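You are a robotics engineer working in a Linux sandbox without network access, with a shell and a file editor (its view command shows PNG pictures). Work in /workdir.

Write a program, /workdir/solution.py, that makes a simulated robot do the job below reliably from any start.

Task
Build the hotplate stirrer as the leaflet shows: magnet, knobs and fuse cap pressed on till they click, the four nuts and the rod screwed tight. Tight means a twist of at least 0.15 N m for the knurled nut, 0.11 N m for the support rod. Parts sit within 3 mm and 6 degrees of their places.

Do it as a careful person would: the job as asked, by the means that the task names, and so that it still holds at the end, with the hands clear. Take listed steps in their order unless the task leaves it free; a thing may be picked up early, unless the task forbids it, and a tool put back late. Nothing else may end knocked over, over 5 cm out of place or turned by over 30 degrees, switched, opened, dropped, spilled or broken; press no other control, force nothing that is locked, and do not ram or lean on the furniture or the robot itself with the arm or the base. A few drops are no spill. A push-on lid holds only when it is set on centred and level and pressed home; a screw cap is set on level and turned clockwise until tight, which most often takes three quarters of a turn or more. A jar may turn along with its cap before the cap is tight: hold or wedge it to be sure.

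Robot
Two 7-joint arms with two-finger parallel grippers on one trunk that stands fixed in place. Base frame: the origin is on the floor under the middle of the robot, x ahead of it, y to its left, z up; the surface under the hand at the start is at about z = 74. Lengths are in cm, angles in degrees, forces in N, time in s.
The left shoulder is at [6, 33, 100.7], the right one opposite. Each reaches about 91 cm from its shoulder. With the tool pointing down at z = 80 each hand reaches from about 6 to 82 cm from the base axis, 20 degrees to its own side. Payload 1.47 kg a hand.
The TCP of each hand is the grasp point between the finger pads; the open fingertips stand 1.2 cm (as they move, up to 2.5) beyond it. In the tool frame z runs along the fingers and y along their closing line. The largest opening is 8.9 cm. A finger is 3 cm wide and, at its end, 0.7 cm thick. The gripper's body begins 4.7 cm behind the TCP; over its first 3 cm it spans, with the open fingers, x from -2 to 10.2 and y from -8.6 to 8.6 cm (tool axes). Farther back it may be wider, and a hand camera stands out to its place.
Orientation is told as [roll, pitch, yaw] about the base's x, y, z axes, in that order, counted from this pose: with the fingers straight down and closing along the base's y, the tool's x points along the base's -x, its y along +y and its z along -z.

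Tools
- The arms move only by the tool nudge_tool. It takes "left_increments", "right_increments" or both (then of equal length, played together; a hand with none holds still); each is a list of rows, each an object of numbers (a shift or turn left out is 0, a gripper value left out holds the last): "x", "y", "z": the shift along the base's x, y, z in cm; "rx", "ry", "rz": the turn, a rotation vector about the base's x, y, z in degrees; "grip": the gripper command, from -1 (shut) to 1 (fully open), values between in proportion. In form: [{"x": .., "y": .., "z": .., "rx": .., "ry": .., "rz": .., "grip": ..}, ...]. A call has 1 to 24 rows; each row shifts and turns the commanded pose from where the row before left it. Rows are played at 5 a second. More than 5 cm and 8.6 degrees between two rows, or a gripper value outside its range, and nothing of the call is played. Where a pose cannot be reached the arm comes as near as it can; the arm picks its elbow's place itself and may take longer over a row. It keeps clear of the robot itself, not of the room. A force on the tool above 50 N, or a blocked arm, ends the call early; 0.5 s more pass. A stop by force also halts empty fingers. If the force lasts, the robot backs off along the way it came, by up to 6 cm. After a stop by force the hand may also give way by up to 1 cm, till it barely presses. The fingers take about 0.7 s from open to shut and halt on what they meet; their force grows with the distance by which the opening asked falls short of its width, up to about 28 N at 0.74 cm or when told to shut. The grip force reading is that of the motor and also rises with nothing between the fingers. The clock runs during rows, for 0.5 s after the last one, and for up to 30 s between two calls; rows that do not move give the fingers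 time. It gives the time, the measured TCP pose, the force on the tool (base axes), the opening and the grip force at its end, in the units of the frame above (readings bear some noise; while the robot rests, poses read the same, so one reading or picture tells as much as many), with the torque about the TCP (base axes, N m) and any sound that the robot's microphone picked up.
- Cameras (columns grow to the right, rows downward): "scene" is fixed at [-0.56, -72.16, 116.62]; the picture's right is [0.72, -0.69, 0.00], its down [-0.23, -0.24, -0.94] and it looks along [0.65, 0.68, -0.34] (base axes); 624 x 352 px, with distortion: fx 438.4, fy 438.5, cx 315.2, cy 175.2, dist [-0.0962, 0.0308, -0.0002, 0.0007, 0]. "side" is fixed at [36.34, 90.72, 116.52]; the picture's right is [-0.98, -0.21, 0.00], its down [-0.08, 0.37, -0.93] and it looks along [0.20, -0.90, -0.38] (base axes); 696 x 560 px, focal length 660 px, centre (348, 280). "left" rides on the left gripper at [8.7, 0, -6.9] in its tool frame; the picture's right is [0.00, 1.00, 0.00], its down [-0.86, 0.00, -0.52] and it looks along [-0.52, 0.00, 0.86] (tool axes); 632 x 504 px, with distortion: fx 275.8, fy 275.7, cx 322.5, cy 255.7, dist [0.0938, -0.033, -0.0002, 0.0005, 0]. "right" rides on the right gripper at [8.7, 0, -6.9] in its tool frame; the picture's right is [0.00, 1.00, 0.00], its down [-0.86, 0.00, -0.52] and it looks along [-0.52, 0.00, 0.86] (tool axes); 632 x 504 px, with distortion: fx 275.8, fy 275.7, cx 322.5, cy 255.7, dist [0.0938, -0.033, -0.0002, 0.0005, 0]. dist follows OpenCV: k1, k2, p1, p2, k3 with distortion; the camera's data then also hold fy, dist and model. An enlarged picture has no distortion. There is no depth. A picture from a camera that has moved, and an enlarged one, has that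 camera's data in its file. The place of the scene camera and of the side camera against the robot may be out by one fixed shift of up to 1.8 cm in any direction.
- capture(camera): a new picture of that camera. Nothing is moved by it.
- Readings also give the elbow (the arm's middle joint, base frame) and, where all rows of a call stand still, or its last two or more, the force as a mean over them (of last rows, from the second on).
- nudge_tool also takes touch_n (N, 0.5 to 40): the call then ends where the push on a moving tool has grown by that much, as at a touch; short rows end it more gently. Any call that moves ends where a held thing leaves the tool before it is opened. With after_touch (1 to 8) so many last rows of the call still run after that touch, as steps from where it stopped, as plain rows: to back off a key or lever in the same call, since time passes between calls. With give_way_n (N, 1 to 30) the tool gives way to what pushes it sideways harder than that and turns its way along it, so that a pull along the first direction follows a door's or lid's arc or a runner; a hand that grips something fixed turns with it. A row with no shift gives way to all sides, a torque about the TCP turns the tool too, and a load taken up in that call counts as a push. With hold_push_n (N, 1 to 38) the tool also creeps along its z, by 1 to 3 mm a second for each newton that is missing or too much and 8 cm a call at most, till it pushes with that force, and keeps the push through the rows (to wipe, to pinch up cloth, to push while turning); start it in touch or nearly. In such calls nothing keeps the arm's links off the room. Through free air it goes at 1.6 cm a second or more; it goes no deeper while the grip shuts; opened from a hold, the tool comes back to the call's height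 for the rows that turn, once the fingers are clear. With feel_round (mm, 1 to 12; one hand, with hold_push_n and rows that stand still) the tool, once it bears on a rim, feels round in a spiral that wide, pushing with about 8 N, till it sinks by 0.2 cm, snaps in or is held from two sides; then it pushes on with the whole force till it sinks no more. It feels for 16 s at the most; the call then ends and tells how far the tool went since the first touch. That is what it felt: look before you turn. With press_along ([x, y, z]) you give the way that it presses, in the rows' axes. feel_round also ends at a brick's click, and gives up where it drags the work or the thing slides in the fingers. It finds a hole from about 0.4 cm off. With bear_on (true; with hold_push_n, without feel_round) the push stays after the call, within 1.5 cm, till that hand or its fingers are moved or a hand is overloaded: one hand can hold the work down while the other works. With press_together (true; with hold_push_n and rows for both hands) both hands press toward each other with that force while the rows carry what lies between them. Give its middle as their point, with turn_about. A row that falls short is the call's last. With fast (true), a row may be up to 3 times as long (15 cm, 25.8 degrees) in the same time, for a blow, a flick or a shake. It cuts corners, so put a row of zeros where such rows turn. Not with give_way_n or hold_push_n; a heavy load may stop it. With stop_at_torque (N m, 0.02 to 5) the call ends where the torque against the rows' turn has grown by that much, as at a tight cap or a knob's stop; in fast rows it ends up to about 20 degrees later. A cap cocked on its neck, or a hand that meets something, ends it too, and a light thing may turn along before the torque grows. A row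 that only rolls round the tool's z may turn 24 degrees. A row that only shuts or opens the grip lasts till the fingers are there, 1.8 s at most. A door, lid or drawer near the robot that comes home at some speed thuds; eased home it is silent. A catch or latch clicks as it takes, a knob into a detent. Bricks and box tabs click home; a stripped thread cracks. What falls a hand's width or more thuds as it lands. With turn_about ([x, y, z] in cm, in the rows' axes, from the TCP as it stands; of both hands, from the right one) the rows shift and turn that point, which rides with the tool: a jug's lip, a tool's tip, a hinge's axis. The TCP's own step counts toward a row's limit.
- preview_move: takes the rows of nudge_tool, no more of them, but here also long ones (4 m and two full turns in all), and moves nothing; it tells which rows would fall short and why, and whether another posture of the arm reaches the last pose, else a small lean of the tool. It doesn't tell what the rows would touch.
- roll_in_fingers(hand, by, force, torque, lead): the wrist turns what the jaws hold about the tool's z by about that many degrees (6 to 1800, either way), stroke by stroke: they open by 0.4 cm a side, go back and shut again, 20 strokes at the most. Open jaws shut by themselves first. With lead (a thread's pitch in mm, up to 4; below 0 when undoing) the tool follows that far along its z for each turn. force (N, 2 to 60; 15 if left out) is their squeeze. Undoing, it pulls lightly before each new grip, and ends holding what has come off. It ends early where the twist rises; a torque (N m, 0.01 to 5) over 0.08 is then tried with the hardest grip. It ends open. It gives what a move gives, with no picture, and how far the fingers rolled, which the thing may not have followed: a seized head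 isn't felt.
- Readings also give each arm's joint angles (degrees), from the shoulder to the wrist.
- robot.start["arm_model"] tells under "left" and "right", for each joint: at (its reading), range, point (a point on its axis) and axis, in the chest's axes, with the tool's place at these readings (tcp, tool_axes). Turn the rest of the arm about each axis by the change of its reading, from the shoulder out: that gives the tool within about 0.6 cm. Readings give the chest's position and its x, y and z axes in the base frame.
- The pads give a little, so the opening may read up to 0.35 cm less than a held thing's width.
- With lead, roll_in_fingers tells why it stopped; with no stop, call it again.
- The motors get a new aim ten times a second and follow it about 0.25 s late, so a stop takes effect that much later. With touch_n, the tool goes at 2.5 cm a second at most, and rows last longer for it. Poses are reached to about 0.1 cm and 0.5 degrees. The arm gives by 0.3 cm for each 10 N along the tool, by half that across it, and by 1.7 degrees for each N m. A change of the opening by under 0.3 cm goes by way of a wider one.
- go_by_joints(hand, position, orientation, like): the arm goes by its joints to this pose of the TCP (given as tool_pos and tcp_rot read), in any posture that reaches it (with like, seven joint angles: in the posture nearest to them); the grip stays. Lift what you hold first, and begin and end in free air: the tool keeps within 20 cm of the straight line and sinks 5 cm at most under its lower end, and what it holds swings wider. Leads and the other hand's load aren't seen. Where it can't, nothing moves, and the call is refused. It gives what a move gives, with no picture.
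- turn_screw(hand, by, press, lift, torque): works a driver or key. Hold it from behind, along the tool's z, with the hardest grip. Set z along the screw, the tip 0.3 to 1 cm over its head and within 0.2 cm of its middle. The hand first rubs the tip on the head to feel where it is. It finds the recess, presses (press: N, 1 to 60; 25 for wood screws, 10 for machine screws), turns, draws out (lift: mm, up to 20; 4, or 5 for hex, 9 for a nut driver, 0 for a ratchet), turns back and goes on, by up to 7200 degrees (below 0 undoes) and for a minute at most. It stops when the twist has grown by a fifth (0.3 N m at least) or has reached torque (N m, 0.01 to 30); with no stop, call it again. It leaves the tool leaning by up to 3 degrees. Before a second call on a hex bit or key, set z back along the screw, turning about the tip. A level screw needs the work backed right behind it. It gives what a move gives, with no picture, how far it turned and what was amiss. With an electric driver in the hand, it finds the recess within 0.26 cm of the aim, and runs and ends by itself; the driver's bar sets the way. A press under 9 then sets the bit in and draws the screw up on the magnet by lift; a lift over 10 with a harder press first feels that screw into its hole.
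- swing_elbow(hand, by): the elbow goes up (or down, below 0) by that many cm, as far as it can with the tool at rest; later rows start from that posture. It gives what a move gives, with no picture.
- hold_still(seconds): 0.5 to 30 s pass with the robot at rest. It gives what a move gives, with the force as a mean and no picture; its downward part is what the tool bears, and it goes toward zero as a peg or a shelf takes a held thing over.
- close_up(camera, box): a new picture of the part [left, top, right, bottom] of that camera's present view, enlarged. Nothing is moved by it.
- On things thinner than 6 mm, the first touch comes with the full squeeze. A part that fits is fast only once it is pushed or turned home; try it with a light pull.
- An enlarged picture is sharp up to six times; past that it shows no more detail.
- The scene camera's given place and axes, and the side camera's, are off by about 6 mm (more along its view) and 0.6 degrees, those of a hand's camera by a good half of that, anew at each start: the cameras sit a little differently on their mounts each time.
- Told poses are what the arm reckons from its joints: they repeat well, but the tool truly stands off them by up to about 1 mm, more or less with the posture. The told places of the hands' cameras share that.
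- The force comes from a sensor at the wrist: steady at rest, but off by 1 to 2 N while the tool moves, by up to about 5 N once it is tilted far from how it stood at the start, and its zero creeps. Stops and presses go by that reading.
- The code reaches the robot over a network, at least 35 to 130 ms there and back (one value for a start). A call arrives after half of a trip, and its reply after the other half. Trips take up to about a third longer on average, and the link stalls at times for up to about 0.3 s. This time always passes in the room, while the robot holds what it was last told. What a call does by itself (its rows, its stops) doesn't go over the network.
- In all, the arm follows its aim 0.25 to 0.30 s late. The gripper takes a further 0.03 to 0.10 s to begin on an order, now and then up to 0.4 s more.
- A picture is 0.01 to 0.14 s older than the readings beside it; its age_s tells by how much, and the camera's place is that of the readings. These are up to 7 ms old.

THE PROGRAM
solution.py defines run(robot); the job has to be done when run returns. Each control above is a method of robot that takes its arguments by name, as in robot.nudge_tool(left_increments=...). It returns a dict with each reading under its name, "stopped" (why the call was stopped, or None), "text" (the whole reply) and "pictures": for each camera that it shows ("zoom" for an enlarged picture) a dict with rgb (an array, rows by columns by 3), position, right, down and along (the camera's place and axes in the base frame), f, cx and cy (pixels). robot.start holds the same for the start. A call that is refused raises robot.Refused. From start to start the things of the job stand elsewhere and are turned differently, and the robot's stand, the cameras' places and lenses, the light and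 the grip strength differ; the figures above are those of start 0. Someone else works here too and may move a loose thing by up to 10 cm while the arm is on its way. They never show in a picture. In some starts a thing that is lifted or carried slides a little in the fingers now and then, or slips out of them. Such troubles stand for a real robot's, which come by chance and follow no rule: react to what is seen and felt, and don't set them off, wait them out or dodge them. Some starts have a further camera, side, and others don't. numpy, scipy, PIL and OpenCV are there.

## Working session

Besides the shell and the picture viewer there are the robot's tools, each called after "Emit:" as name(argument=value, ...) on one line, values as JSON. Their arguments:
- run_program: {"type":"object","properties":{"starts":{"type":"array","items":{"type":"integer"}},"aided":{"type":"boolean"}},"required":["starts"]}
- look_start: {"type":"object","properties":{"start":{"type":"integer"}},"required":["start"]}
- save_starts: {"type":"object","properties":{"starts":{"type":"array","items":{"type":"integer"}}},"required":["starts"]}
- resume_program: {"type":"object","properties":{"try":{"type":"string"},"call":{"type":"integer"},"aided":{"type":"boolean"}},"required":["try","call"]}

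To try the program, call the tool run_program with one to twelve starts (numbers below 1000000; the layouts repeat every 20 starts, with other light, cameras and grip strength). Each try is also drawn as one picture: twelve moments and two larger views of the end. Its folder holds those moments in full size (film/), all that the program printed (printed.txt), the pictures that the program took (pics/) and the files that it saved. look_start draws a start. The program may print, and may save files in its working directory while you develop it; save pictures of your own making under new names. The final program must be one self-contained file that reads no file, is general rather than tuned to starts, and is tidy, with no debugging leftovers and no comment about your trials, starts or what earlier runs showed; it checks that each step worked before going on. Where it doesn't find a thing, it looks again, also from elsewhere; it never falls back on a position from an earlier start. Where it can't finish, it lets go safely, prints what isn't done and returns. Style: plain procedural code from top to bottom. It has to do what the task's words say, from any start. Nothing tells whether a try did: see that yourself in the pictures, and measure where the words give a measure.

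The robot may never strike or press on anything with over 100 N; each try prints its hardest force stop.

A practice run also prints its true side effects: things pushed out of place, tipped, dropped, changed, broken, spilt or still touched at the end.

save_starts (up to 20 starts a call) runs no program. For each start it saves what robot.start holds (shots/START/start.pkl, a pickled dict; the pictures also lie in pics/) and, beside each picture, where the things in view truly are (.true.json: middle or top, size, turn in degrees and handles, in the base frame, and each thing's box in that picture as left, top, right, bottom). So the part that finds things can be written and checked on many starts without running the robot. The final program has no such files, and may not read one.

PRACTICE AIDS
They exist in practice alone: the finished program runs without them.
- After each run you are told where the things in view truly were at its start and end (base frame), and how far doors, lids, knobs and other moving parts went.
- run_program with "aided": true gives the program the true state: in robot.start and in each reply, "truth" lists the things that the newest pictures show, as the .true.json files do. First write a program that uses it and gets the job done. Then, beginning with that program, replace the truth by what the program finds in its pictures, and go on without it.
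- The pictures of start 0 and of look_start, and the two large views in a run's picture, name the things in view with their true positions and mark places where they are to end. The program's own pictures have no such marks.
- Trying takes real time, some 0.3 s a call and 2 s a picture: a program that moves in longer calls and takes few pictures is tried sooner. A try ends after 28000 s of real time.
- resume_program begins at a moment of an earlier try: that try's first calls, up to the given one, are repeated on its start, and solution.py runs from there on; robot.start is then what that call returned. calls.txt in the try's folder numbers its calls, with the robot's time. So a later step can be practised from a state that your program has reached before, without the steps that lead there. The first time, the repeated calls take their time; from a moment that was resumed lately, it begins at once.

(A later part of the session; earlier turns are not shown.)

```bash
cd /workdir; ls runs/018_start104/fits runs/018_start103/fits; n=$(grep -n "put_in" runs/018_start103/trace.txt | head -1 | cut -d: -f1); sed -n "$((n-10)),$((n+50))p" runs/018_start103/trace.txt | cut -c1-220
```

```text
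runs/018_start103/fits:
001.pkl
001_inspect_housing.jpg
002.pkl
002_inspect_nut.jpg
003.pkl
003_inspect_housing.jpg
004.pkl
004_inspect_rod.jpg
005.pkl
005_check_hold_rod.jpg
006.pkl
006_track_housing_housing.jpg
007.pkl
007_check_hold_rod.jpg
008.pkl
008_track_housing_housing.jpg
009.pkl
009_check_hold_rod.jpg
010.pkl
010_track_housing_housing.jpg
011.pkl
011_inspect_rod.jpg

runs/018_start104/fits:
001.pkl
001_inspect_housing.jpg
002.pkl
002_inspect_housing.jpg
003.pkl
003_inspect_housing.jpg
004.pkl
004_inspect_rod.jpg
005.pkl
005_check_hold_rod.jpg
006.pkl
006_track_housing_housing.jpg
007.pkl
007_seen_home_rod.jpg
[59 135 239]    . nudge 1  l [45.03, 29.13, 97.46] [0.1, -0.3, -163.0] F[0.0, 0.0, 0.0] T[0.0, 0.0, 0.01] w3.00/0 q[1, -15, 4, 131, 1, 64, 21]  
[60 136 240]    . nudge 1  l [44.91, 29.13, 97.35] [0.1, -0.2, -163.1] F[-0.2, 0.2, -0.1] T[-0.03, -0.02, 0.02] w3.00/0 q[1, -15, 4, 131, 1, 64, 21]  
[61 137 241]    . nudge 1  l [44.93, 29.23, 97.48] [-0.2, 0.5, -163.6] F[-0.2, 0.3, -0.1] T[-0.04, -0.03, 0.02] w3.00/0 q[1, -16, 4, 132, 1, 63, 21]  
[62 140 243]    . nudge 11 {'touch_n': 4} l [44.97, 29.09, 93.96] [0.0, -0.3, -163.0] F[-0.2, 0.1, -0.1] T[-0.02, -0.03, 0.01] w3.00/0 q[1, -13, 4, 135, 1, 58, 22]  
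[63 140 244]    . nudge 1  l [44.98, 29.2, 93.97] [0.3, 0.2, -163.0] F[0.0, -0.2, -0.4] T[0.04, -0.01, 0.0] w3.00/0 q[1, -13, 4, 136, 1, 57, 21]  
[64 141 245]    . nudge 1  l [44.95, 29.11, 93.86] [0.0, -0.3, -163.5] F[0.0, 0.4, -0.2] T[-0.06, 0.01, 0.01] w3.00/0 q[1, -13, 4, 135, 1, 58, 21]  
[65 142 246]    . nudge 1  l [44.85, 29.22, 93.95] [-0.2, 0.4, -163.0] F[-0.2, -0.1, -0.6] T[0.03, -0.01, 0.01] w3.00/0 q[1, -14, 4, 136, 1, 57, 22]  
[66 143 248]    . nudge 1  l [44.85, 29.21, 93.95] [-0.1, 0.4, -163.0] F[-0.19, 0.06, -0.33] T[-0.04, -0.04, 0.01] w0.95/26 q[1, -14, 4, 136, 1, 57, 22]  
[66 143 248] lift
[67 145 251]    . nudge 5 {'touch_n': 9} l [44.92, 29.2, 95.99] [-0.2, 0.4, -163.0] F[-0.2, 0.0, -1.5] T[0.01, -0.03, 0.01] w0.95/26 q[1, -15, 4, 134, 1, 61, 22]  
[67 145 251] put_in ('rod', 11.31, 5, 6.0, 7.1, 4)
[68 148 255]    . nudge 14  l [52.46, 18.63, 100.73] [-0.1, -0.1, -68.0] F[-0.1, 0.1, -1.3] T[-0.03, -0.02, 0.01] w0.95/26 q[1, 2, 16, 108, 0, 70, 130]  
[69 148 257] check_hold #5 rod [52.4  18.71 92.75] yaw -68.0 tilt 0.5 support 0.95 moved [-0.05  0.1  -0.  ] 
[70 148 258] track_housing #6 housing [41.23 13.44 78.61] yaw 0.8 tilt 0.0 support 0.86 moved [ 0.07 -0.09 -0.04] TRUE [41.2, 13.5, 78.7] 1 T0
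[71 149 259]    . nudge 1  l [52.44, 18.68, 100.8] [0.1, -0.8, -68.0] F[-0.2, -0.1, -1.6] T[0.02, -0.02, 0.02] w0.95/26 q[1, 1, 16, 109, 0, 69, 129]  
[72 150 260]    . nudge 1  l [52.56, 18.55, 100.81] [-0.3, -0.6, -68.0] F[-0.2, 0.0, -1.6] T[-0.01, -0.03, 0.01] w0.95/26 q[1, 2, 16, 108, 0, 70, 129]  
[73 151 262]    . nudge 1  l [52.55, 18.57, 100.82] [-0.3, -0.6, -68.0] F[0.0, 0.1, -1.5] T[-0.02, 0.0, 0.01] w0.95/26 q[1, 2, 16, 108, 0, 70, 129]  
[74 152 263]    . nudge 2 {'touch_n': 4} l [52.48, 18.66, 100.13] [-0.3, -0.6, -68.0] F[-0.5, 0.1, -1.5] T[-0.01, -0.07, 0.01] w0.95/26 q[1, 2, 16, 109, 0, 69, 129]  
[75 153 265]    . nudge 1  l [52.6, 18.59, 99.94] [-0.2, -0.5, -68.0] F[1.6, -0.1, -3.5] T[0.04, -0.05, 0.0] w0.95/26 q[1, 2, 16, 109, 0, 69, 129]  
[76 153 266]    . nudge 1  l [52.48, 18.7, 99.96] [-0.2, -0.6, -67.9] F[-0.1, 0.5, -2.2] T[0.03, -0.26, 0.01] w0.95/25 q[1, 2, 16, 109, 0, 69, 129]  
[77 154 267]    . nudge 1  l [52.47, 18.46, 100.29] [-0.3, -0.5, -68.0] F[0.0, 0.2, -1.3] T[-0.03, -0.01, 0.01] w0.95/26 q[1, 2, 16, 109, 0, 69, 129]  
[78 156 270]    . nudge 9 {'touch_n': 2.5} l [52.51, 18.5, 99.97] [-0.1, -0.5, -68.0] F[-0.1, 0.4, -0.2] T[0.0, -0.03, 0.02] w0.95/26 q[1, 2, 16, 109, 0, 69, 129] stopped in row 5 (left hand): the force on the tool chang
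[79 173 303]    . nudge 5 {'hold_push_n': 4, 'feel_round': 3} l [52.52, 18.25, 99.94] [0.1, -0.4, -68.3] F[0.56, 0.1, 2.49] T[-0.01, -0.15, 0.01] w0.95/26 q[2, 2, 16, 109, 0, 68, 130]  ['the left tool went since the firs
[80 174 305]    . nudge 2 {'touch_n': 9} l [52.49, 18.27, 100.61] [-0.2, -0.3, -68.3] F[-0.2, 0.0, -1.4] T[0.0, -0.03, 0.0] w0.95/26 q[2, 2, 16, 108, 0, 70, 130]  
[81 174 307] check_hold #7 rod [52.49 18.3  92.63] yaw -68.3 tilt 0.2 support 0.76 moved [ 0.06 -0.01  0.01] 
[82 174 308] track_housing #8 housing [41.24 13.6  78.59] yaw 1.7 tilt 0.0 support 0.85 moved [ 0.02  0.15 -0.02] TRUE [41.2, 13.6, 78.7] 2 T0
[83 175 309]    . nudge 1  l [52.36, 18.95, 100.85] [-0.1, -0.3, -68.2] F[0.2, 0.1, -1.1] T[0.01, 0.03, 0.01] w0.95/26 q[1, 1, 16, 108, 0, 70, 129]  
[84 176 311]    . nudge 1  l [52.39, 18.86, 100.71] [0.0, -1.0, -68.3] F[0.3, -0.5, -1.6] T[0.09, 0.03, 0.02] w0.95/26 q[1, 1, 16, 109, 0, 69, 128]  
[85 176 312]    . nudge 1  l [52.41, 18.88, 100.72] [-0.2, -0.3, -68.3] F[0.1, 0.5, -1.4] T[-0.08, 0.02, 0.02] w0.95/26 q[1, 2, 16, 108, 0, 70, 129]  
[86 177 314]    . nudge 2 {'touch_n': 4} l [52.39, 18.91, 100.25] [-0.2, -0.3, -68.2] F[-0.1, -0.2, 1.0] T[0.05, 0.06, 0.01] w0.95/26 q[1, 2, 16, 109, 0, 69, 129]  
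[87 178 315]    . nudge 1  l [52.48, 18.87, 100.27] [-0.1, -0.3, -68.2] F[-0.2, -0.1, 5.2] T[0.04, 0.08, 0.01] w0.95/26 q[1, 2, 16, 109, 0, 69, 129]  
[88 179 316]    . nudge 1  l [52.41, 18.96, 100.26] [0.0, -1.0, -68.2] F[-0.2, -0.1, 7.0] T[0.0, -0.02, 0.01] w0.95/26 q[1, 1, 15, 110, 0, 68, 128]  
[89 180 318]    . nudge 1  l [52.46, 18.86, 100.26] [0.2, -0.6, -68.2] F[-0.1, -0.1, 9.9] T[-0.09, 0.05, 0.01] w0.95/26 q[1, 2, 16, 110, 0, 68, 129]  
[90 181 320]    . nudge 9 {'touch_n': 2.5} l [52.36, 18.89, 100.24] [0.0, -0.3, -68.3] F[0.4, 0.0, 0.8] T[0.05, -0.08, 0.0] w0.95/26 q[2, 2, 16, 109, 0, 69, 129] stopped in row 4 (left hand): the force on the tool change
[91 198 353]    . nudge 5 {'hold_push_n': 4, 'feel_round': 3} l [52.21, 18.66, 100.21] [-0.1, -0.1, -69.5] F[-0.05, -0.04, 2.53] T[0.06, -0.16, 0.0] w0.95/26 q[2, 2, 15, 109, 0, 69, 128]  ['the left tool went since the f
[92 199 356]    . nudge 2 {'touch_n': 9} l [52.24, 18.68, 100.56] [-0.3, -0.5, -68.5] F[-0.1, -0.7, -1.2] T[0.1, -0.01, 0.01] w0.95/26 q[2, 1, 15, 109, 0, 70, 128]  
[93 199 357] check_hold #9 rod [52.22 18.69 92.59] yaw -68.5 tilt 0.1 support 0.82 moved [-0.02  0.01  0.01] 
[94 199 359] track_housing #10 housing [41.24 13.59 78.57] yaw 1.7 tilt 0.1 support 0.83 moved [-0.   -0.01 -0.02] TRUE [41.2, 13.6, 78.7] 2 T0
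[95 200 361]    . nudge 1  l [52.38, 18.88, 100.76] [-0.3, -0.6, -68.5] F[0.0, 0.0, -1.2] T[0.0, -0.01, 0.0] w0.95/26 q[2, 2, 15, 108, 0, 70, 128]  
[96 201 362]    . nudge 1  l [52.5, 18.96, 100.76] [-0.3, -0.6, -68.5] F[-0.3, -0.3, -1.0] T[0.03, -0.07, 0.01] w0.95/26 q[2, 2, 15, 108, 0, 70, 128]  
[97 202 364]    . nudge 1  l [52.34, 18.9, 100.73] [-0.3, -0.5, -68.5] F[0.0, -0.3, -1.5] T[0.05, 0.0, 0.0] w0.95/26 q[2, 1, 15, 109, 0, 70, 128]  
[98 203 366]    . nudge 2 {'touch_n': 4} l [52.51, 18.96, 100.19] [-0.3, -0.6, -68.5] F[-0.3, -0.3, 0.5] T[0.01, -0.07, 0.01] w0.95/26 q[2, 2, 15, 109, 0, 69, 128] stopped in row 2 (left hand): the force on the tool chan
[99 220 402]    . nudge 5 {'hold_push_n': 4, 'feel_round': 3} l [52.34, 18.75, 100.14] [0.2, -0.3, -69.3] F[-0.08, -0.02, 2.55] T[0.01, -0.1, 0.01] w0.95/26 q[3, 2, 15, 110, 0, 69, 128]  ['the left tool went since the fi
[100 221 405]    . nudge 2 {'touch_n': 9} l [52.39, 18.74, 100.61] [-0.6, -0.5, -68.3] F[-0.4, 0.0, -1.4] T[0.0, -0.07, 0.0] w0.95/26 q[2, 2, 14, 108, 0, 70, 128]  
[100 221 405] TROUBLE in build_in RuntimeError('the rod does not go into its seat')
[100 221 405] recover
[100 221 405] set_down
[101 225 411]    . nudge 14  l [44.95, 29.15, 95.95] [0.4, 0.2, -163.3] F[-0.6, -0.3, -1.7] T[0.05, -0.08, 0.01] w0.95/26 q[2, -15, 3, 134, 1, 61, 21]  
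[102 227 415]    . nudge 14 {'touch_n': 3} l [45.0, 29.13, 94.94] [0.5, 0.3, -163.3] F[0.4, 0.1, 0.3] T[-0.01, -0.02, 0.01] w0.95/26 q[2, -14, 3, 135, 1, 59, 21] stopped in row 9 (left hand): the force on the tool change
[102 227 415] let_go
[103 228 416]    . nudge 1  l [45.0, 29.13, 94.94] [0.5, 0.3, -163.3] F[0.18, 0.06, 0.3] T[0.01, 0.03, 0.0] w1.60/0 q[2, -14, 3, 135, 1, 59, 21]  
[104 230 419]    . nudge 7  l [44.87, 29.24, 101.47] [0.3, 0.1, -163.3] F[-0.2, 0.0, 0.1] T[0.0, -0.04, 0.01] w1.60/0 q[2, -17, 3, 126, 1, 70, 21]  ['heard: thud, thud']
[104 230 419] build_in ('rod', 11.31, 5, 6.0, 7.1, 4)
[105 231 421]    . nudge 3  l [45.16, 29.11, 104.92] [0.2, 0.2, -155.8] F[0.2, -0.2, -0.2] T[0.05, 0.03, 0.01] w1.60/0 q[1, -17, 4, 121, 1, 76, 29]  
[107 234 425]    . nudge 9  l [45.19, 29.05, 105.04] [-0.3, -0.1, 144.5] F[0.2, -0.1, 0.1] T[0.03, 0.02, 0.0] w1.60/0 q[9, -17, -2, 120, -1, 76, -29]  
[108 234 426] inspect #11 rod [47.77 28.13 92.06] yaw -0.0 tilt 0.0 support 0.25 moved [ 2.62 -0.95  5.08] 
[109 238 431]    . nudge 17  l [48.06, 43.88, 101.97] [0.2, 0.0, 29.7] F[-0.2, -0.1, 0.2] T[0.02, -0.04, 0.02] w8.88/0 q[14, -9, -26, 117, -4, 71, -161]  
[111 241 434]    . nudge 11  l [75.96, 33.03, 100.98] [-10.2, -33.8, 17.7] F[-0.1, -0.7, 0.3] T[0.09, 0.03, 0.07] w8.88/0 q[14, 22, -17, 96, 12, 28, -174]  
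[113 245 439]    . nudge 15  l [43.99, 6.0, 102.01] [0.0, -0.1, 4.8] F[-0.2, 0.2, 0.5] T[-0.01, -0.03, 0.01] w8.88/0 q[39, -2, -3, 111, 0, 72, -140]  
[115 250 444]    . nudge 21  l [68.08, 11.99, 104.0] [-4.6, 24.8, 150.4] F[0.0, -0.3, 0.2] T[0.05, 0.02, 0.03] w8.88/0 q[35, 17, -19, 93, 8, 46, -15]  
[117 254 451]    . nudge 17  l [56.62, 56.66, 104.0] [0.0, -0.1, -164.7] F[0.0, -0.1, -0.1] T[0.03, -0.01, 0.01] w8.88/0 q[7, 20, -40, 84, 13, 81, -18]  
```

```bash
cd /workdir; grep -h "inspect.*rod\|^.*plan " runs/018_start*/trace.txt | cut -c1-200 | head -30; python3 - <<'E'
import cv2, numpy as np
ims=[cv2.imread(f) for f in ['runs/018_start103/fits/004_inspect_rod.jpg','runs/018_start104/fits/004_inspect_rod.jpg']]
a=[cv2.imread(f) for f in ['runs/018_start103/fits/005_check_hold_rod.jpg','runs/018_start103/fits/006_track_housing_housing.jpg']]
cv2.imwrite('tmp/m.png', np.vstack(ims+[np.hstack(a)]))
E
```

```text
[27 78 150] plan left cost 0.4 lean 0 drop 0.00 take [33.51  6.61 76.92] w31 put [37.5  -3.   77.31] w49 cpu 0.1
[41 100 187] plan left cost 0.3 lean 0 drop 0.00 take [46.21 13.44 79.81] w117 put [36.21 13.44 79.81] w124 cpu 1.2
[57 133 237] inspect #4 rod [44.95 29.17 85.95] yaw 0.0 tilt 0.0 support 0.66 moved [-0.53 -0.28  0.96] 
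[57 133 237] plan left cost 0.9 lean 0 drop 0.00 take [44.95 29.17 93.93] w202 put [52.4  18.68 99.33] w309 cpu 0.1
[108 234 426] inspect #11 rod [47.77 28.13 92.06] yaw -0.0 tilt 0.0 support 0.25 moved [ 2.62 -0.95  5.08] 
[22 60 126] plan right cost 0.2 lean 0 drop 0.00 take [40.78 -3.08 79.81] w130 put [37.78 -3.58 79.81] w133 cpu 1.1
[61 143 248] inspect #4 rod [40.6  12.3  85.21] yaw 0.0 tilt 0.0 support 0.86 moved [-0.24  0.19  0.17] 
[61 143 248] plan right cost 0.9 lean 0 drop 0.00 take [40.61 12.3  93.13] w56 put [54.29  1.51 99.33] w35 cpu 0.1
[26 68 138] plan right cost 3.6 lean 0 drop 0.00 take [ 63.97 -17.56  76.97] w276 put [ 64.5  -23.25  77.56] w279 cpu 4.4
[40 104 194] plan right cost 0.3 lean 0 drop 0.00 take [ 50.25 -12.44  77.04] w223 put [ 56.   -26.    77.64] w218 cpu 0.1
[59 134 242] plan right cost 0.4 lean 0 drop 0.00 take [ 56.2  -18.68  77.54] w135 put [ 56.   -32.    78.14] w121 cpu 0.2
[75 161 282] plan right cost 0.0 lean 0 drop 0.00 take [61.98 -7.4  79.81] w114 put [ 49.98 -10.9   79.81] w116 cpu 1.2
[95 203 340] inspect #6 rod [57.    7.82 85.54] yaw 0.0 tilt 0.0 support 0.80 moved [ 0.02 -0.05  0.08] 
[95 203 340] plan right cost 2.5 lean 0 drop 0.00 take [57.    7.82 93.52] w47 put [66.37 -5.52 99.33] w39 cpu 0.1
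[188 405 631] inspect #9 rod [66.47 -5.39 91.07] yaw 0.0 tilt 0.0 support 0.75 moved [ 0.17  0.02 -0.29] 
[188 405 631] plan right cost 3.3 lean 0 drop 0.00 take [66.47 -5.39 99.05] w275 put [66.31 -5.57 99.34] w63 cpu 0.1
[284 603 940] inspect #10 rod [66.49 -5.38 90.79] yaw 0.0 tilt 0.0 support 0.79 moved [ 0.19  0.12 -0.32] 
[284 603 940] plan right cost 3.3 lean 0 drop 0.00 take [66.49 -5.38 98.77] w284 put [66.31 -5.57 99.34] w93 cpu 0.1
[373 787 1195] inspect #11 rod [66.54 -5.31 91.03] yaw -0.0 tilt 0.0 support 0.76 moved [0.25 0.08 0.28] 
[373 787 1195] plan right cost 3.5 lean 0 drop 0.00 take [66.54 -5.31 99.01] w259 put [66.31 -5.57 99.34] w123 cpu 0.1
[470 976 1483] inspect #12 rod [66.55 -5.36 90.8 ] yaw -0.0 tilt 0.0 support 0.81 moved [ 0.21  0.13 -0.15] 
[470 976 1483] plan right cost 3.6 lean 0 drop 0.00 take [66.55 -5.36 98.78] w270 put [66.31 -5.57 99.34] w153 cpu 0.1
[561 1160 1756] inspect #13 rod [66.55 -5.34 90.79] yaw 0.0 tilt 0.0 support 0.81 moved [0.16 0.11 0.  ] 
[561 1160 1756] plan right cost 3.7 lean 0 drop 0.00 take [66.55 -5.34 98.76] w281 put [66.31 -5.57 99.34] w183 cpu 0.1
[654 1344 2022] inspect #14 rod [66.57 -5.31 90.97] yaw 0.0 tilt 0.0 support 0.75 moved [0.2  0.18 0.2 ] 
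[654 1344 2022] plan right cost 3.8 lean 0 drop 0.00 take [66.57 -5.31 98.94] w258 put [66.31 -5.57 99.34] w213 cpu 0.1
[744 1526 2278] inspect #15 rod [66.58 -5.31 90.81] yaw 0.0 tilt 0.0 support 0.80 moved [ 0.01 -0.18 -0.17] 
[744 1526 2278] plan right cost 3.9 lean 0 drop 0.00 take [66.58 -5.31 98.78] w265 put [66.31 -5.57 99.34] w243 cpu 0.1
[866 1754 2618] inspect #16 rod [66.57 -5.31 90.49] yaw 0.0 tilt 0.0 support 0.74 moved [ 0.13  0.07 -0.35] 
[866 1754 2618] plan right cost 3.9 lean 0 drop 0.00 take [66.57 -5.31 98.47] w279 put [66.31 -5.57 99.34] w273 cpu 0.1
```

View /workdir/tmp/m.png

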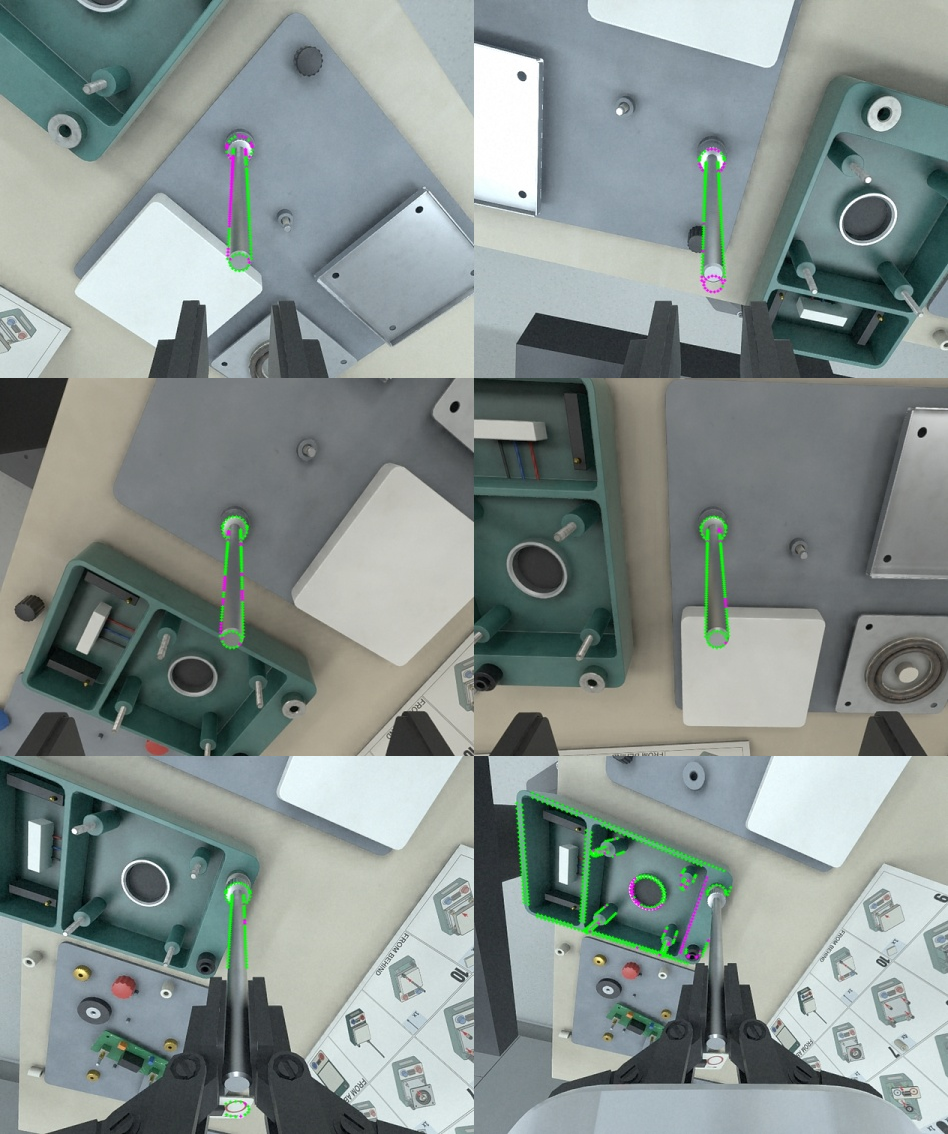

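```bash
cd /workdir; n=$(grep -n "screw_down" runs/018_start107/trace.txt | head -1 | cut -d: -f1); sed -n "$((n-4)),$((n+90))p" runs/018_start107/trace.txt | grep -v "nudge 1  r.*w1.[67]" | cut -c1-200 | head -48; grep -h "w0.9[0-9]/\|w1.0[0-9]/" runs/018_start113/trace.txt | head -3 | cut -c1-200;  sed -n 150,156p runs/018_start107/calls.txt | cut -c1-150
```

```text
[111 231 381]    . nudge 1  r [66.01, -5.5, 100.82] [-0.1, -0.7, -14.2] F[0.2, 0.4, -1.7] T[-0.06, 0.03, 0.01] w1.00/22 q[22, 43, 7, 49, -5, 88, -139]  
[112 232 383]    . nudge 2 {'touch_n': 4} r [66.04, -5.53, 100.16] [0.0, -0.2, -14.2] F[0.4, 0.5, -1.7] T[-0.06, 0.06, 0.01] w1.00/22 q[21, 43, 7, 50, -5, 88, -139]  
[113 235 388]    . nudge 9 {'touch_n': 2.5} r [66.1, -5.46, 99.47] [0.1, -0.3, -14.2] F[2.8, 2.1, -2.5] T[-0.02, -0.02, -0.01] w0.97/22 q[21, 43, 7, 52, -5, 86, -139] stopped in row 7 (right hand): th
[114 236 391]    . nudge 5 {'hold_push_n': 4} r [66.09, -5.46, 99.47] [0.3, -0.6, -14.3] F[3.05, 1.69, 1.57] T[-0.06, -0.05, -0.02] w0.97/22 q[21, 42, 7, 53, -5, 85, -139]  
[114 236 391] screw_down ('rod', 11.31, 5, 6.0, 7.1, 4)
[114 236 391] free_windings (15, 339) cpu 0.1
[115 242 403]    . nudge 24 {'stop_at_torque': 0.08} r [66.54, -5.55, 99.36] [0.3, -0.6, 154.1] F[-7.2, -2.5, 3.1] T[-0.02, 0.14, 0.04] w0.97/22 q[32, 47, -19, 45, 14, 90, 45]  
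[116 246 409]    . nudge 13 {'stop_at_torque': 0.08} r [66.14, -5.66, 99.33] [0.2, -0.2, 50.1] F[-3.3, 1.2, 3.2] T[-0.03, 0.02, 0.03] w0.97/22 q[41, 47, -36, 50, 26, 89, 144]  
[118 251 416]    . nudge 14  r [66.22, -5.87, 98.97] [0.1, -0.3, 9.5] F[0.3, 0.3, -0.3] T[-0.04, 0.03, 0.01] w1.73/0 q[17, 43, 14, 53, -9, 85, -161]  
[120 254 419]    . nudge 1  r [66.47, -5.44, 99.48] [0.0, 0.3, 9.5] F[0.09, 0.39, 0.0] T[-0.04, 0.0, 0.0] w1.00/11 q[18, 46, 14, 47, -10, 89, -161]  
[121 258 427]    . nudge 14 {'stop_at_torque': 0.08} r [66.27, -5.47, 99.33] [0.2, 0.5, 45.4] F[-5.7, -1.7, 0.0] T[-0.12, 0.19, 0.03] w0.97/11 q[40, 48, -35, 47, 25, 91, 150]  
[123 263 433]    . nudge 14  r [66.46, -5.46, 99.35] [0.0, -0.1, 10.1] F[0.0, 0.4, -0.2] T[-0.06, -0.01, 0.01] w1.73/0 q[17, 45, 15, 49, -11, 87, -161]  
[124 264 435]    . nudge 1  r [66.45, -5.45, 99.33] [0.0, -0.1, 10.1] F[-0.1, 0.35, 0.09] T[-0.04, 0.01, 0.01] w1.00/13 q[17, 45, 15, 49, -11, 87, -161]  
[125 269 443]    . nudge 14 {'stop_at_torque': 0.08} r [66.33, -5.41, 99.18] [0.0, 0.3, 45.2] F[-5.4, -1.6, 0.1] T[-0.06, 0.17, 0.0] w0.97/11 q[40, 48, -34, 48, 24, 90, 150]  
[127 274 449]    . nudge 14  r [66.49, -5.43, 99.25] [0.1, 0.0, 10.1] F[0.1, 0.3, 0.0] T[-0.05, 0.0, 0.01] w1.73/0 q[17, 45, 16, 48, -11, 88, -161]  
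[128 275 451]    . nudge 1  r [66.49, -5.46, 99.24] [0.1, 0.0, 10.0] F[0.16, -0.04, 0.03] T[-0.03, 0.03, 0.0] w1.00/14 q[17, 45, 16, 48, -11, 88, -161]  
[129 279 458]    . nudge 14 {'stop_at_torque': 0.08} r [66.32, -5.43, 99.1] [0.2, 0.2, 45.2] F[-3.3, -1.5, 0.1] T[-0.07, 0.09, 0.01] w0.97/10 q[39, 48, -33, 48, 24, 90, 150]  
[131 284 463]    . nudge 14  r [66.49, -5.41, 99.18] [-0.2, 0.1, 9.6] F[0.3, 0.0, 0.3] T[-0.02, 0.03, 0.0] w1.76/0 q[17, 46, 17, 48, -12, 88, -160]  
[132 285 465]    . nudge 1  r [66.53, -5.43, 99.09] [-0.1, 0.1, 9.6] F[0.32, 0.22, 0.38] T[-0.04, 0.04, 0.02] w1.00/14 q[17, 46, 17, 48, -12, 88, -160]  
[133 289 472]    . nudge 14 {'stop_at_torque': 0.08} r [66.32, -5.46, 98.93] [0.0, 0.5, 45.1] F[-4.8, -1.7, 1.0] T[-0.04, 0.12, 0.02] w0.97/13 q[39, 48, -32, 48, 23, 90, 151]  
[135 294 478]    . nudge 14  r [66.52, -5.43, 98.98] [0.1, 0.0, 10.1] F[0.3, 0.2, 0.2] T[-0.04, 0.04, -0.01] w1.73/0 q[15, 46, 21, 49, -15, 88, -160]  
[136 295 480]    . nudge 1  r [66.52, -5.44, 98.99] [0.1, 0.0, 10.0] F[0.27, 0.11, 0.09] T[-0.04, 0.04, -0.01] w1.00/10 q[15, 46, 21, 49, -15, 88, -160]  
[137 299 489]    . nudge 14 {'stop_at_torque': 0.08} r [66.32, -5.47, 98.86] [0.2, 0.5, 44.9] F[-2.8, -1.7, 0.3] T[-0.12, 0.1, 0.02] w0.97/10 q[38, 47, -29, 48, 21, 89, 152]  
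[139 304 494]    . nudge 14  r [66.43, -5.46, 98.76] [0.0, 0.0, 10.3] F[0.1, 0.2, 0.0] T[-0.02, 0.03, 0.0] w1.65/0 q[13, 46, 24, 50, -17, 87, -159]  
[143 308 499]    . nudge 1  r [66.48, -5.44, 98.85] [-0.1, 0.0, 10.5] F[0.14, -0.32, 0.08] T[-0.05, 0.02, 0.0] w1.00/13 q[14, 46, 24, 49, -17, 88, -159]  
[144 312 508]    . nudge 14 {'stop_at_torque': 0.08} r [66.44, -5.32, 98.76] [0.1, 0.3, 45.4] F[-1.1, 1.1, -0.1] T[-0.04, 0.03, -0.01] w1.00/11 q[37, 47, -28, 48, 20, 89, 152]  
[146 317 513]    . nudge 14  r [66.5, -5.41, 98.69] [0.1, 0.2, 9.7] F[0.3, 0.0, -0.2] T[0.0, 0.04, 0.0] w1.65/0 q[13, 46, 24, 49, -17, 88, -158]  
[149 320 516]    . nudge 1  r [66.51, -5.4, 98.84] [-0.3, -0.2, 9.7] F[0.06, -0.19, 0.36] T[-0.05, 0.03, -0.02] w0.97/10 q[13, 46, 24, 49, -17, 87, -158]  
[150 324 524]    . nudge 14 {'stop_at_torque': 0.08} r [66.4, -5.37, 98.67] [-0.1, -0.1, 45.3] F[-1.5, 0.4, 2.0] T[-0.04, 0.09, -0.03] w1.00/10 q[38, 46, -27, 50, 19, 87, 152]  
[152 329 529]    . nudge 14  r [66.47, -5.41, 98.61] [-0.5, -0.1, 9.8] F[0.2, 0.3, 0.2] T[-0.06, 0.03, -0.01] w1.67/0 q[14, 46, 22, 50, -16, 87, -159]  
[154 331 532]    . nudge 1  r [66.51, -5.45, 98.69] [0.2, -0.1, 9.6] F[0.33, 0.74, 0.1] T[-0.04, 0.02, -0.01] w1.00/9 q[14, 46, 22, 50, -16, 87, -159]  
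[155 336 541]    . nudge 14 {'stop_at_torque': 0.08} r [66.44, -5.39, 98.62] [0.5, 0.1, 45.0] F[-3.2, 0.2, 0.9] T[-0.05, 0.09, -0.01] w1.00/9 q[38, 47, -29, 49, 21, 88, 151]  
[157 341 546]    . nudge 14  r [66.49, -5.46, 98.57] [0.5, -0.1, 9.7] F[0.3, 0.3, 0.0] T[-0.03, 0.04, -0.01] w1.65/0 q[13, 45, 24, 51, -16, 86, -159]  
[158 342 547]    . nudge 1  r [66.47, -5.44, 98.55] [0.5, -0.1, 9.6] F[0.21, 0.36, -0.01] T[-0.02, 0.04, -0.02] w1.00/9 q[13, 45, 24, 51, -16, 86, -159]  
[159 347 556]    . nudge 14 {'stop_at_torque': 0.08} r [66.44, -5.36, 98.47] [0.5, 0.1, 45.0] F[-2.5, 1.1, 1.2] T[-0.04, 0.08, 0.01] w1.00/9 q[37, 47, -27, 49, 20, 88, 152]  
[161 352 561]    . nudge 14  r [66.46, -5.49, 98.41] [0.1, -0.1, 9.6] F[0.4, 0.3, -0.1] T[-0.03, 0.06, 0.0] w1.67/0 q[14, 45, 22, 51, -15, 86, -159]  
[165 356 565]    . nudge 1  r [66.53, -5.45, 98.49] [0.2, -0.1, 9.8] F[0.38, 0.97, -0.09] T[-0.02, 0.06, -0.01] w1.00/9 q[14, 45, 22, 51, -15, 86, -159]  
[166 361 573]    . nudge 14 {'stop_at_torque': 0.08} r [66.42, -5.39, 98.37] [0.3, -0.1, 44.9] F[-2.2, 1.0, 0.0] T[0.0, 0.13, 0.01] w1.00/10 q[37, 46, -26, 51, 19, 87, 152]  
[168 366 578]    . nudge 14  r [66.5, -5.46, 98.29] [-0.2, -0.5, 9.5] F[0.4, 0.5, -0.1] T[-0.1, 0.04, 0.0] w1.67/0 q[13, 45, 23, 52, -17, 85, -158]  
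[170 367 580]    . nudge 1  r [66.46, -5.46, 98.63] [0.5, 0.2, 9.4] F[0.46, 0.55, 0.39] T[-0.04, 0.06, 0.0] w1.00/9 q[13, 46, 23, 50, -16, 87, -158]  
[171 372 588]    . nudge 14 {'stop_at_torque': 0.08} r [66.4, -5.4, 98.47] [0.1, 0.5, 45.2] F[-1.9, 0.4, 0.6] T[-0.05, 0.11, 0.0] w1.00/10 q[38, 47, -28, 49, 20, 88, 152]  
[173 377 593]    . nudge 14  r [66.51, -5.45, 98.49] [0.3, 0.0, 9.7] F[0.2, 0.3, -0.1] T[-0.04, 0.02, 0.0] w1.67/0 q[13, 46, 24, 50, -17, 87, -158]  
[174 378 594]    . nudge 1  r [66.5, -5.43, 98.48] [0.3, 0.0, 9.7] F[0.3, 0.38, -0.09] T[-0.04, 0.0, -0.01] w1.00/9 q[13, 46, 24, 50, -17, 87, -158]  
[175 383 602]    . nudge 14 {'stop_at_torque': 0.08} r [66.43, -5.35, 98.37] [0.2, 0.4, 45.4] F[-1.2, 1.5, 1.1] T[-0.01, 0.07, -0.01] w1.00/10 q[37, 47, -27, 49, 19, 88, 152]  
[177 388 607]    . nudge 14  r [66.5, -5.44, 98.36] [0.4, 0.1, 9.6] F[0.1, 0.2, -0.1] T[-0.03, 0.01, 0.0] w1.67/0 q[13, 46, 23, 50, -16, 86, -159]  
[181 391 611]    . nudge 1  r [66.48, -5.45, 98.53] [0.0, 0.4, 9.4] F[0.28, 0.69, -0.05] T[-0.04, 0.05, 0.01] w1.00/10 q[14, 46, 23, 49, -16, 88, -158]  
[182 397 620]    . nudge 14 {'stop_at_torque': 0.08} r [66.41, -5.39, 98.45] [0.3, 0.4, 45.1] F[-2.3, 0.1, 0.1] T[-0.06, 0.06, 0.01] w1.00/9 q[38, 47, -28, 49, 20, 88, 152]  
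[182 397 620] TROUBLE in build_in RuntimeError('the rod does not get tight')
[46 107 195]    . nudge 1  l [59.35, 13.0, 93.46] [0.0, 0.0, 56.5] F[0.03, 0.26, -0.05] T[-0.04, -0.01, 0.01] w0.99/28 q[47, 24, -32, 95, 14, 65, -112]  
[47 109 199]    . nudge 5 {'touch_n': 9} l [59.34, 13.03, 95.45] [0.0, 0.0, 56.6] F[-0.1, -0.1, -1.6] T[0.02, -0.01, 0.0] w0.99/28 q[47, 23, -32, 93, 13, 68, -111]  
[48 115 208]    . nudge 24  l [48.48, -2.71, 100.85] [-0.1, 0.1, -146.9] F[-0.1, 0.5, -1.5] T[-0.08, -0.02, 0.01] w0.99/28 q[82, 23, -52, 90, 18, 76, 61]  
150 324.5 s nudge_tool
151 325.6 s nudge_tool
152 329.1 s nudge_tool
153 329.9 s nudge_tool
154 331.1 s nudge_tool
155 336.2 s nudge_tool
156 337.3 s nudge_tool
```

```bash
cd /workdir; nproc; cat > solution.py <<'E'
import numpy as np
def run(robot):
    H='right'
    def n(rows, tag='', **k):
        r=robot.nudge_tool(right_increments=rows, **k)
        if tag: print(tag, r['time_s'], r['right_tool_pos'], r['right_tcp_rot'], 'F', r['right_ft_force'], 'T', r['right_torque'], r['right_width'], r['right_finger_force'], (r['stopped'] or '')[:16], flush=True)
        return r
    yaw0=robot.start['right_tcp_rot'][2]
    def back():
        r=n([dict(grip=-0.6)])
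        d=(yaw0-r['right_tcp_rot'][2])%360
        if d>3 and d<350:
            c=int(np.ceil(d/24)); n([dict(rz=d/c)]*c)
    for tq in (0.08,0.10,0.12,0.14,0.16,0.2):
        for step in (1.5,6,20):
            n([dict(grip=-1)]); 
            n([dict(rz=-step)]*(12 if step<10 else 4), 'tq %.2f step %.1f'%(tq,step), stop_at_torque=tq)
            back()
    for tq in (0.12,0.15):
        r=robot.roll_in_fingers(hand=H, by=180, force=28, torque=tq, lead=1.25)
        print('roll', tq, r['text'])
E
```

```text
2
```

Emit:
resume_program(try="018_start107", call=173)

```text
start 107: the program ran to its end; ended at 527 s after 74 calls; force stops 0; side effects: none; picture: runs/019_start107/film.png
truly, at the start (base frame, cm): hotplate housing middle [67.1, -7.4, 78.7], turned -89.0 degrees; stirrer motor middle [76.5, -24.5, 76.6], turned -90.0 degrees; circuit board middle [67.1, -51.0, 76.9], turned 93.0 degrees; control panel middle [83.4, -45.6, 75.2], turned 68.0 degrees; fuse middle [58.8, 15.8, 76.2], turned -88.0 degrees; heat shield middle [53.9, 28.7, 76.7], turned -88.0 degrees; ceramic spacer middle [51.7, -21.6, 75.6], turned 19.0 degrees; ceramic spacer middle [83.4, -32.2, 74.7], turned 94.0 degrees; ceramic spacer middle [78.3, -32.3, 75.6], turned 72.0 degrees; ceramic spacer middle [56.1, -18.6, 75.0], turned 140.0 degrees; heater plate middle [70.9, 29.2, 76.9], turned -88.0 degrees; white top plate middle [71.4, 12.2, 77.4], turned -88.0 degrees; ring magnet middle [71.8, -30.9, 75.1], turned -7.0 degrees; red knob middle [47.9, -43.9, 75.3], turned 91.0 degrees; blue knob middle [59.0, -50.2, 75.5], turned 131.0 degrees; fuse cap middle [50.3, -12.5, 75.0], turned -45.0 degrees
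truly, at the end (base frame, cm): hotplate housing middle [55.2, -11.0, 78.7], turned -87.0 degrees; stirrer motor middle [76.5, -24.5, 76.6], turned -90.0 degrees; circuit board middle [67.1, -51.0, 76.9], turned 93.0 degrees; control panel middle [83.4, -45.6, 75.2], turned 68.0 degrees; fuse middle [58.8, 15.8, 76.2], turned -88.0 degrees; heat shield middle [53.9, 28.7, 76.7], turned -88.0 degrees; ceramic spacer middle [51.7, -21.6, 75.6], turned 19.0 degrees; ceramic spacer middle [83.4, -32.2, 74.7], turned 94.0 degrees; ceramic spacer middle [78.3, -32.3, 75.6], turned 72.0 degrees; ceramic spacer middle [56.0, -32.0, 75.6], turned 138.0 degrees; heater plate middle [70.9, 29.2, 76.9], turned -88.0 degrees; white top plate middle [71.4, 12.2, 77.4], turned -88.0 degrees; ring magnet middle [71.8, -30.9, 75.1], turned -7.0 degrees; red knob middle [47.9, -43.9, 75.3], turned 91.0 degrees; blue knob middle [59.0, -50.2, 75.5], turned 131.0 degrees; fuse cap middle [55.9, -25.9, 75.6], turned -57.0 degrees
0 22.2 
tq 0.14 step 6.0 448.7 [66.36, -5.52, 98.45] [0.2, 0.0, -62.2] F [-1.8, -2.0, 0.1] T [-0.13, 0.13, 0.07] 0.97 21.4 
tq 0.14 step 20.0 454.3 [66.33, -5.53, 98.43] [0.2, -0.2, -70.7] F [-3.2, -2.0, 0.6] T [-0.12, 0.19, 0.04] 1.0 21.8 
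tq 0.16 step 1.5 462.0 [66.35, -5.5, 98.52] [0.3, -0.2, -7.6] F [0.3, 0.2, 0.0] T [-0.13, 0.02, 0.06] 1.0 22.2 
tq 0.16 step 6.0 469.1 [66.33, -5.46, 98.45] [-0.1, -0.2, -62.1] F [-4.0, -2.2, 0.8] T [-0.11, 0.13, 0.05] 0.97 22.0 
tq 0.16 step 20.0 475.5 [66.33, -5.49, 98.42] [0.1, -0.1, -70.3] F [-3.4, -1.9, 0.1] T [-0.07, 0.09, 0.05] 1.0 22.2 
tq 0.20 step 1.5 482.4 [66.38, -5.46, 98.47] [0.0, 0.1, -8.0] F [-1.8, -1.8, 0.3] T [-0.07, 0.07, 0.07] 1.0 21.7 
tq 0.20 step 6.0 489.4 [66.32, -5.54, 98.43] [0.2, 0.1, -62.6] F [-2.3, -2.8, 0.7] T [-0.14, 0.09, 0.06] 0.97 21.6 
tq 0.20 step 20.0 494.9 [66.35, -5.57, 98.43] [0.1, 0.0, -70.1] F [-1.5, -1.4, 0.1] T [-0.06, 0.17, 0.05] 1.0 21.5 
roll 0.12 time_s: 508.3
left_tool_pos: [56.83, 56.76, 104.06]
left_tcp_rot: [0.0, 0.2, 104.8]
left_ft_force: [0.2, 0.2, 1.1]
left_mean force: [0.21, 0.05, 1.11]
left_torque: [-0.03, 0.03, 0.0]
left_width: 8.88
left_finger_force: 0.0
left_joint angles: [5.6, 20.3, -38.6, 83.3, 12.9, 80.9, -108.5]
left_elbow: [20.31, 34.91, 126.81]
right_tool_pos: [66.29, -5.43, 98.41]
right_tcp_rot: [-0.2, 0.1, -170.4]
right_ft_force: [0.3, 0.5, -0.1]
right_mean force: [0.03, 0.32, -0.02]
right_torque: [-0.08, 0.04, -0.02]
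right_width: 1.65
right_finger_force: 0.0
right_joint angles: [24.8, 43.0, -0.5, 52.4, 0.5, 84.5, 14.7]
right_elbow: [27.61, -23.09, 118.59]
chest position: [-0.0, 0.01, 100.71]
chest axes: [[1.0, 0.0, 0.0], [0.0, 1.0, 0.0], [0.0, 0.0, 1.0]]
fingers rolled: 180.0
strokes: 2
roll 0.15 time_s: 527.0
left_tool_pos: [56.83, 56.76, 104.06]
left_tcp_rot: [0.0, 0.2, 104.8]
left_ft_force: [0.2, 0.0, 0.8]
left_mean force: [0.44, -0.11, 0.98]
left_torque: [0.0, 0.04, 0.0]
left_width: 8.88
left_finger_force: 0.0
left_joint angles: [5.5, 20.3, -38.5, 83.3, 12.9, 80.9, -108.5]
left_elbow: [20.31, 34.91, 126.81]
right_tool_pos: [66.29, -5.48, 98.4]
right_tcp_rot: [-0.6, -0.4, -170.4]
right_ft_force: [0.4, 0.5, 0.0]
right_mean force: [0.3, 0.44, -0.06]
right_torque: [-0.07, 0.05, 0.0]
right_width: 1.65
right_finger_force: 0.2
right_joint angles: [23.6, 43.4, 1.3, 51.7, -0.2, 85.1, 15.0]
right_elbow: [27.91, -23.3, 118.39]
chest position: [-0.0, 0.01, 100.71]
chest axes: [[1.0, 0.0, 0.0], [0.0, 1.0, 0.0], [0.0, 0.0, 1.0]]
fingers rolled: 180.0
strokes: 3
```

```bash
cd /workdir; head -20 runs/019_start107/printed.txt | cut -c1-200; grep -ho "w[0-9.]*/[0-9]*" runs/017_*/trace.txt /dev/null | head -0; for d in runs/017_* runs/018_*; do echo $d $(grep -ho "w[0-9.]*/[0-9]*" $d/trace.txt | cut -d/ -f2 | sort -n | tail -1); done
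```

```text
tq 0.08 step 1.5 381.6 [66.46, -5.48, 98.49] [0.1, 0.0, -0.9] F [0.3, 0.4, -0.2] T [-0.07, 0.04, -0.02] 0.97 21.9 stopped in row 8
tq 0.08 step 6.0 386.2 [66.46, -5.48, 98.5] [0.1, 0.0, -2.1] F [0.5, 0.5, -0.1] T [-0.05, 0.05, 0.03] 0.97 21.9 stopped in row 4
tq 0.08 step 20.0 390.3 [66.46, -5.48, 98.51] [0.1, 0.0, -3.6] F [0.3, 0.1, -0.1] T [-0.05, 0.04, 0.01] 1.0 22.0 stopped in row 3
tq 0.10 step 1.5 397.7 [66.43, -5.49, 98.54] [0.1, 0.1, -8.4] F [0.1, -0.1, 0.1] T [0.0, 0.05, 0.07] 1.0 22.2 
tq 0.10 step 6.0 405.1 [66.4, -5.61, 98.51] [-0.2, -0.2, -62.2] F [-4.6, -4.5, 0.8] T [-0.1, 0.07, 0.09] 0.97 21.7 
tq 0.10 step 20.0 410.9 [66.54, -5.54, 98.51] [0.4, -0.1, -10.3] F [2.2, 2.0, -0.2] T [-0.07, 0.0, -0.03] 1.0 21.6 stopped in row 3
tq 0.12 step 1.5 418.8 [66.41, -5.52, 98.51] [0.1, 0.0, -8.3] F [0.0, 0.6, -0.1] T [-0.05, 0.08, 0.07] 1.0 21.3 
tq 0.12 step 6.0 426.3 [66.38, -5.62, 98.53] [0.0, 0.1, -62.3] F [-1.6, -1.7, 0.3] T [-0.1, 0.09, 0.08] 0.97 21.9 
tq 0.12 step 20.0 433.0 [66.3, -5.45, 98.45] [0.1, -0.1, -70.3] F [-2.6, -2.0, 0.7] T [-0.05, 0.13, 0.05] 1.0 21.9 
tq 0.14 step 1.5 441.2 [66.39, -5.49, 98.45] [0.2, -0.3, -8.3] F [0.2, -0.5, 0.0] T [-0.16, 0.09, 0.06] 1.0 22.2 
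tq 0.14 step 6.0 448.7 [66.36, -5.52, 98.45] [0.2, 0.0, -62.2] F [-1.8, -2.0, 0.1] T [-0.13, 0.13, 0.07] 0.97 21.4 
tq 0.14 step 20.0 454.3 [66.33, -5.53, 98.43] [0.2, -0.2, -70.7] F [-3.2, -2.0, 0.6] T [-0.12, 0.19, 0.04] 1.0 21.8 
tq 0.16 step 1.5 462.0 [66.35, -5.5, 98.52] [0.3, -0.2, -7.6] F [0.3, 0.2, 0.0] T [-0.13, 0.02, 0.06] 1.0 22.2 
tq 0.16 step 6.0 469.1 [66.33, -5.46, 98.45] [-0.1, -0.2, -62.1] F [-4.0, -2.2, 0.8] T [-0.11, 0.13, 0.05] 0.97 22.0 
tq 0.16 step 20.0 475.5 [66.33, -5.49, 98.42] [0.1, -0.1, -70.3] F [-3.4, -1.9, 0.1] T [-0.07, 0.09, 0.05] 1.0 22.2 
tq 0.20 step 1.5 482.4 [66.38, -5.46, 98.47] [0.0, 0.1, -8.0] F [-1.8, -1.8, 0.3] T [-0.07, 0.07, 0.07] 1.0 21.7 
tq 0.20 step 6.0 489.4 [66.32, -5.54, 98.43] [0.2, 0.1, -62.6] F [-2.3, -2.8, 0.7] T [-0.14, 0.09, 0.06] 0.97 21.6 
tq 0.20 step 20.0 494.9 [66.35, -5.57, 98.43] [0.1, 0.0, -70.1] F [-1.5, -1.4, 0.1] T [-0.06, 0.17, 0.05] 1.0 21.5 
roll 0.12 time_s: 508.3
left_tool_pos: [56.83, 56.76, 104.06]
runs/017_start101 23
runs/017_start102 24
runs/017_start103 0
runs/017_start104 0
runs/017_start107 23
runs/017_start108 29
runs/017_start113 29
runs/017_start115 28
runs/018_start103 26
runs/018_start104 28
runs/018_start107 22
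runs/018_start113 29
```

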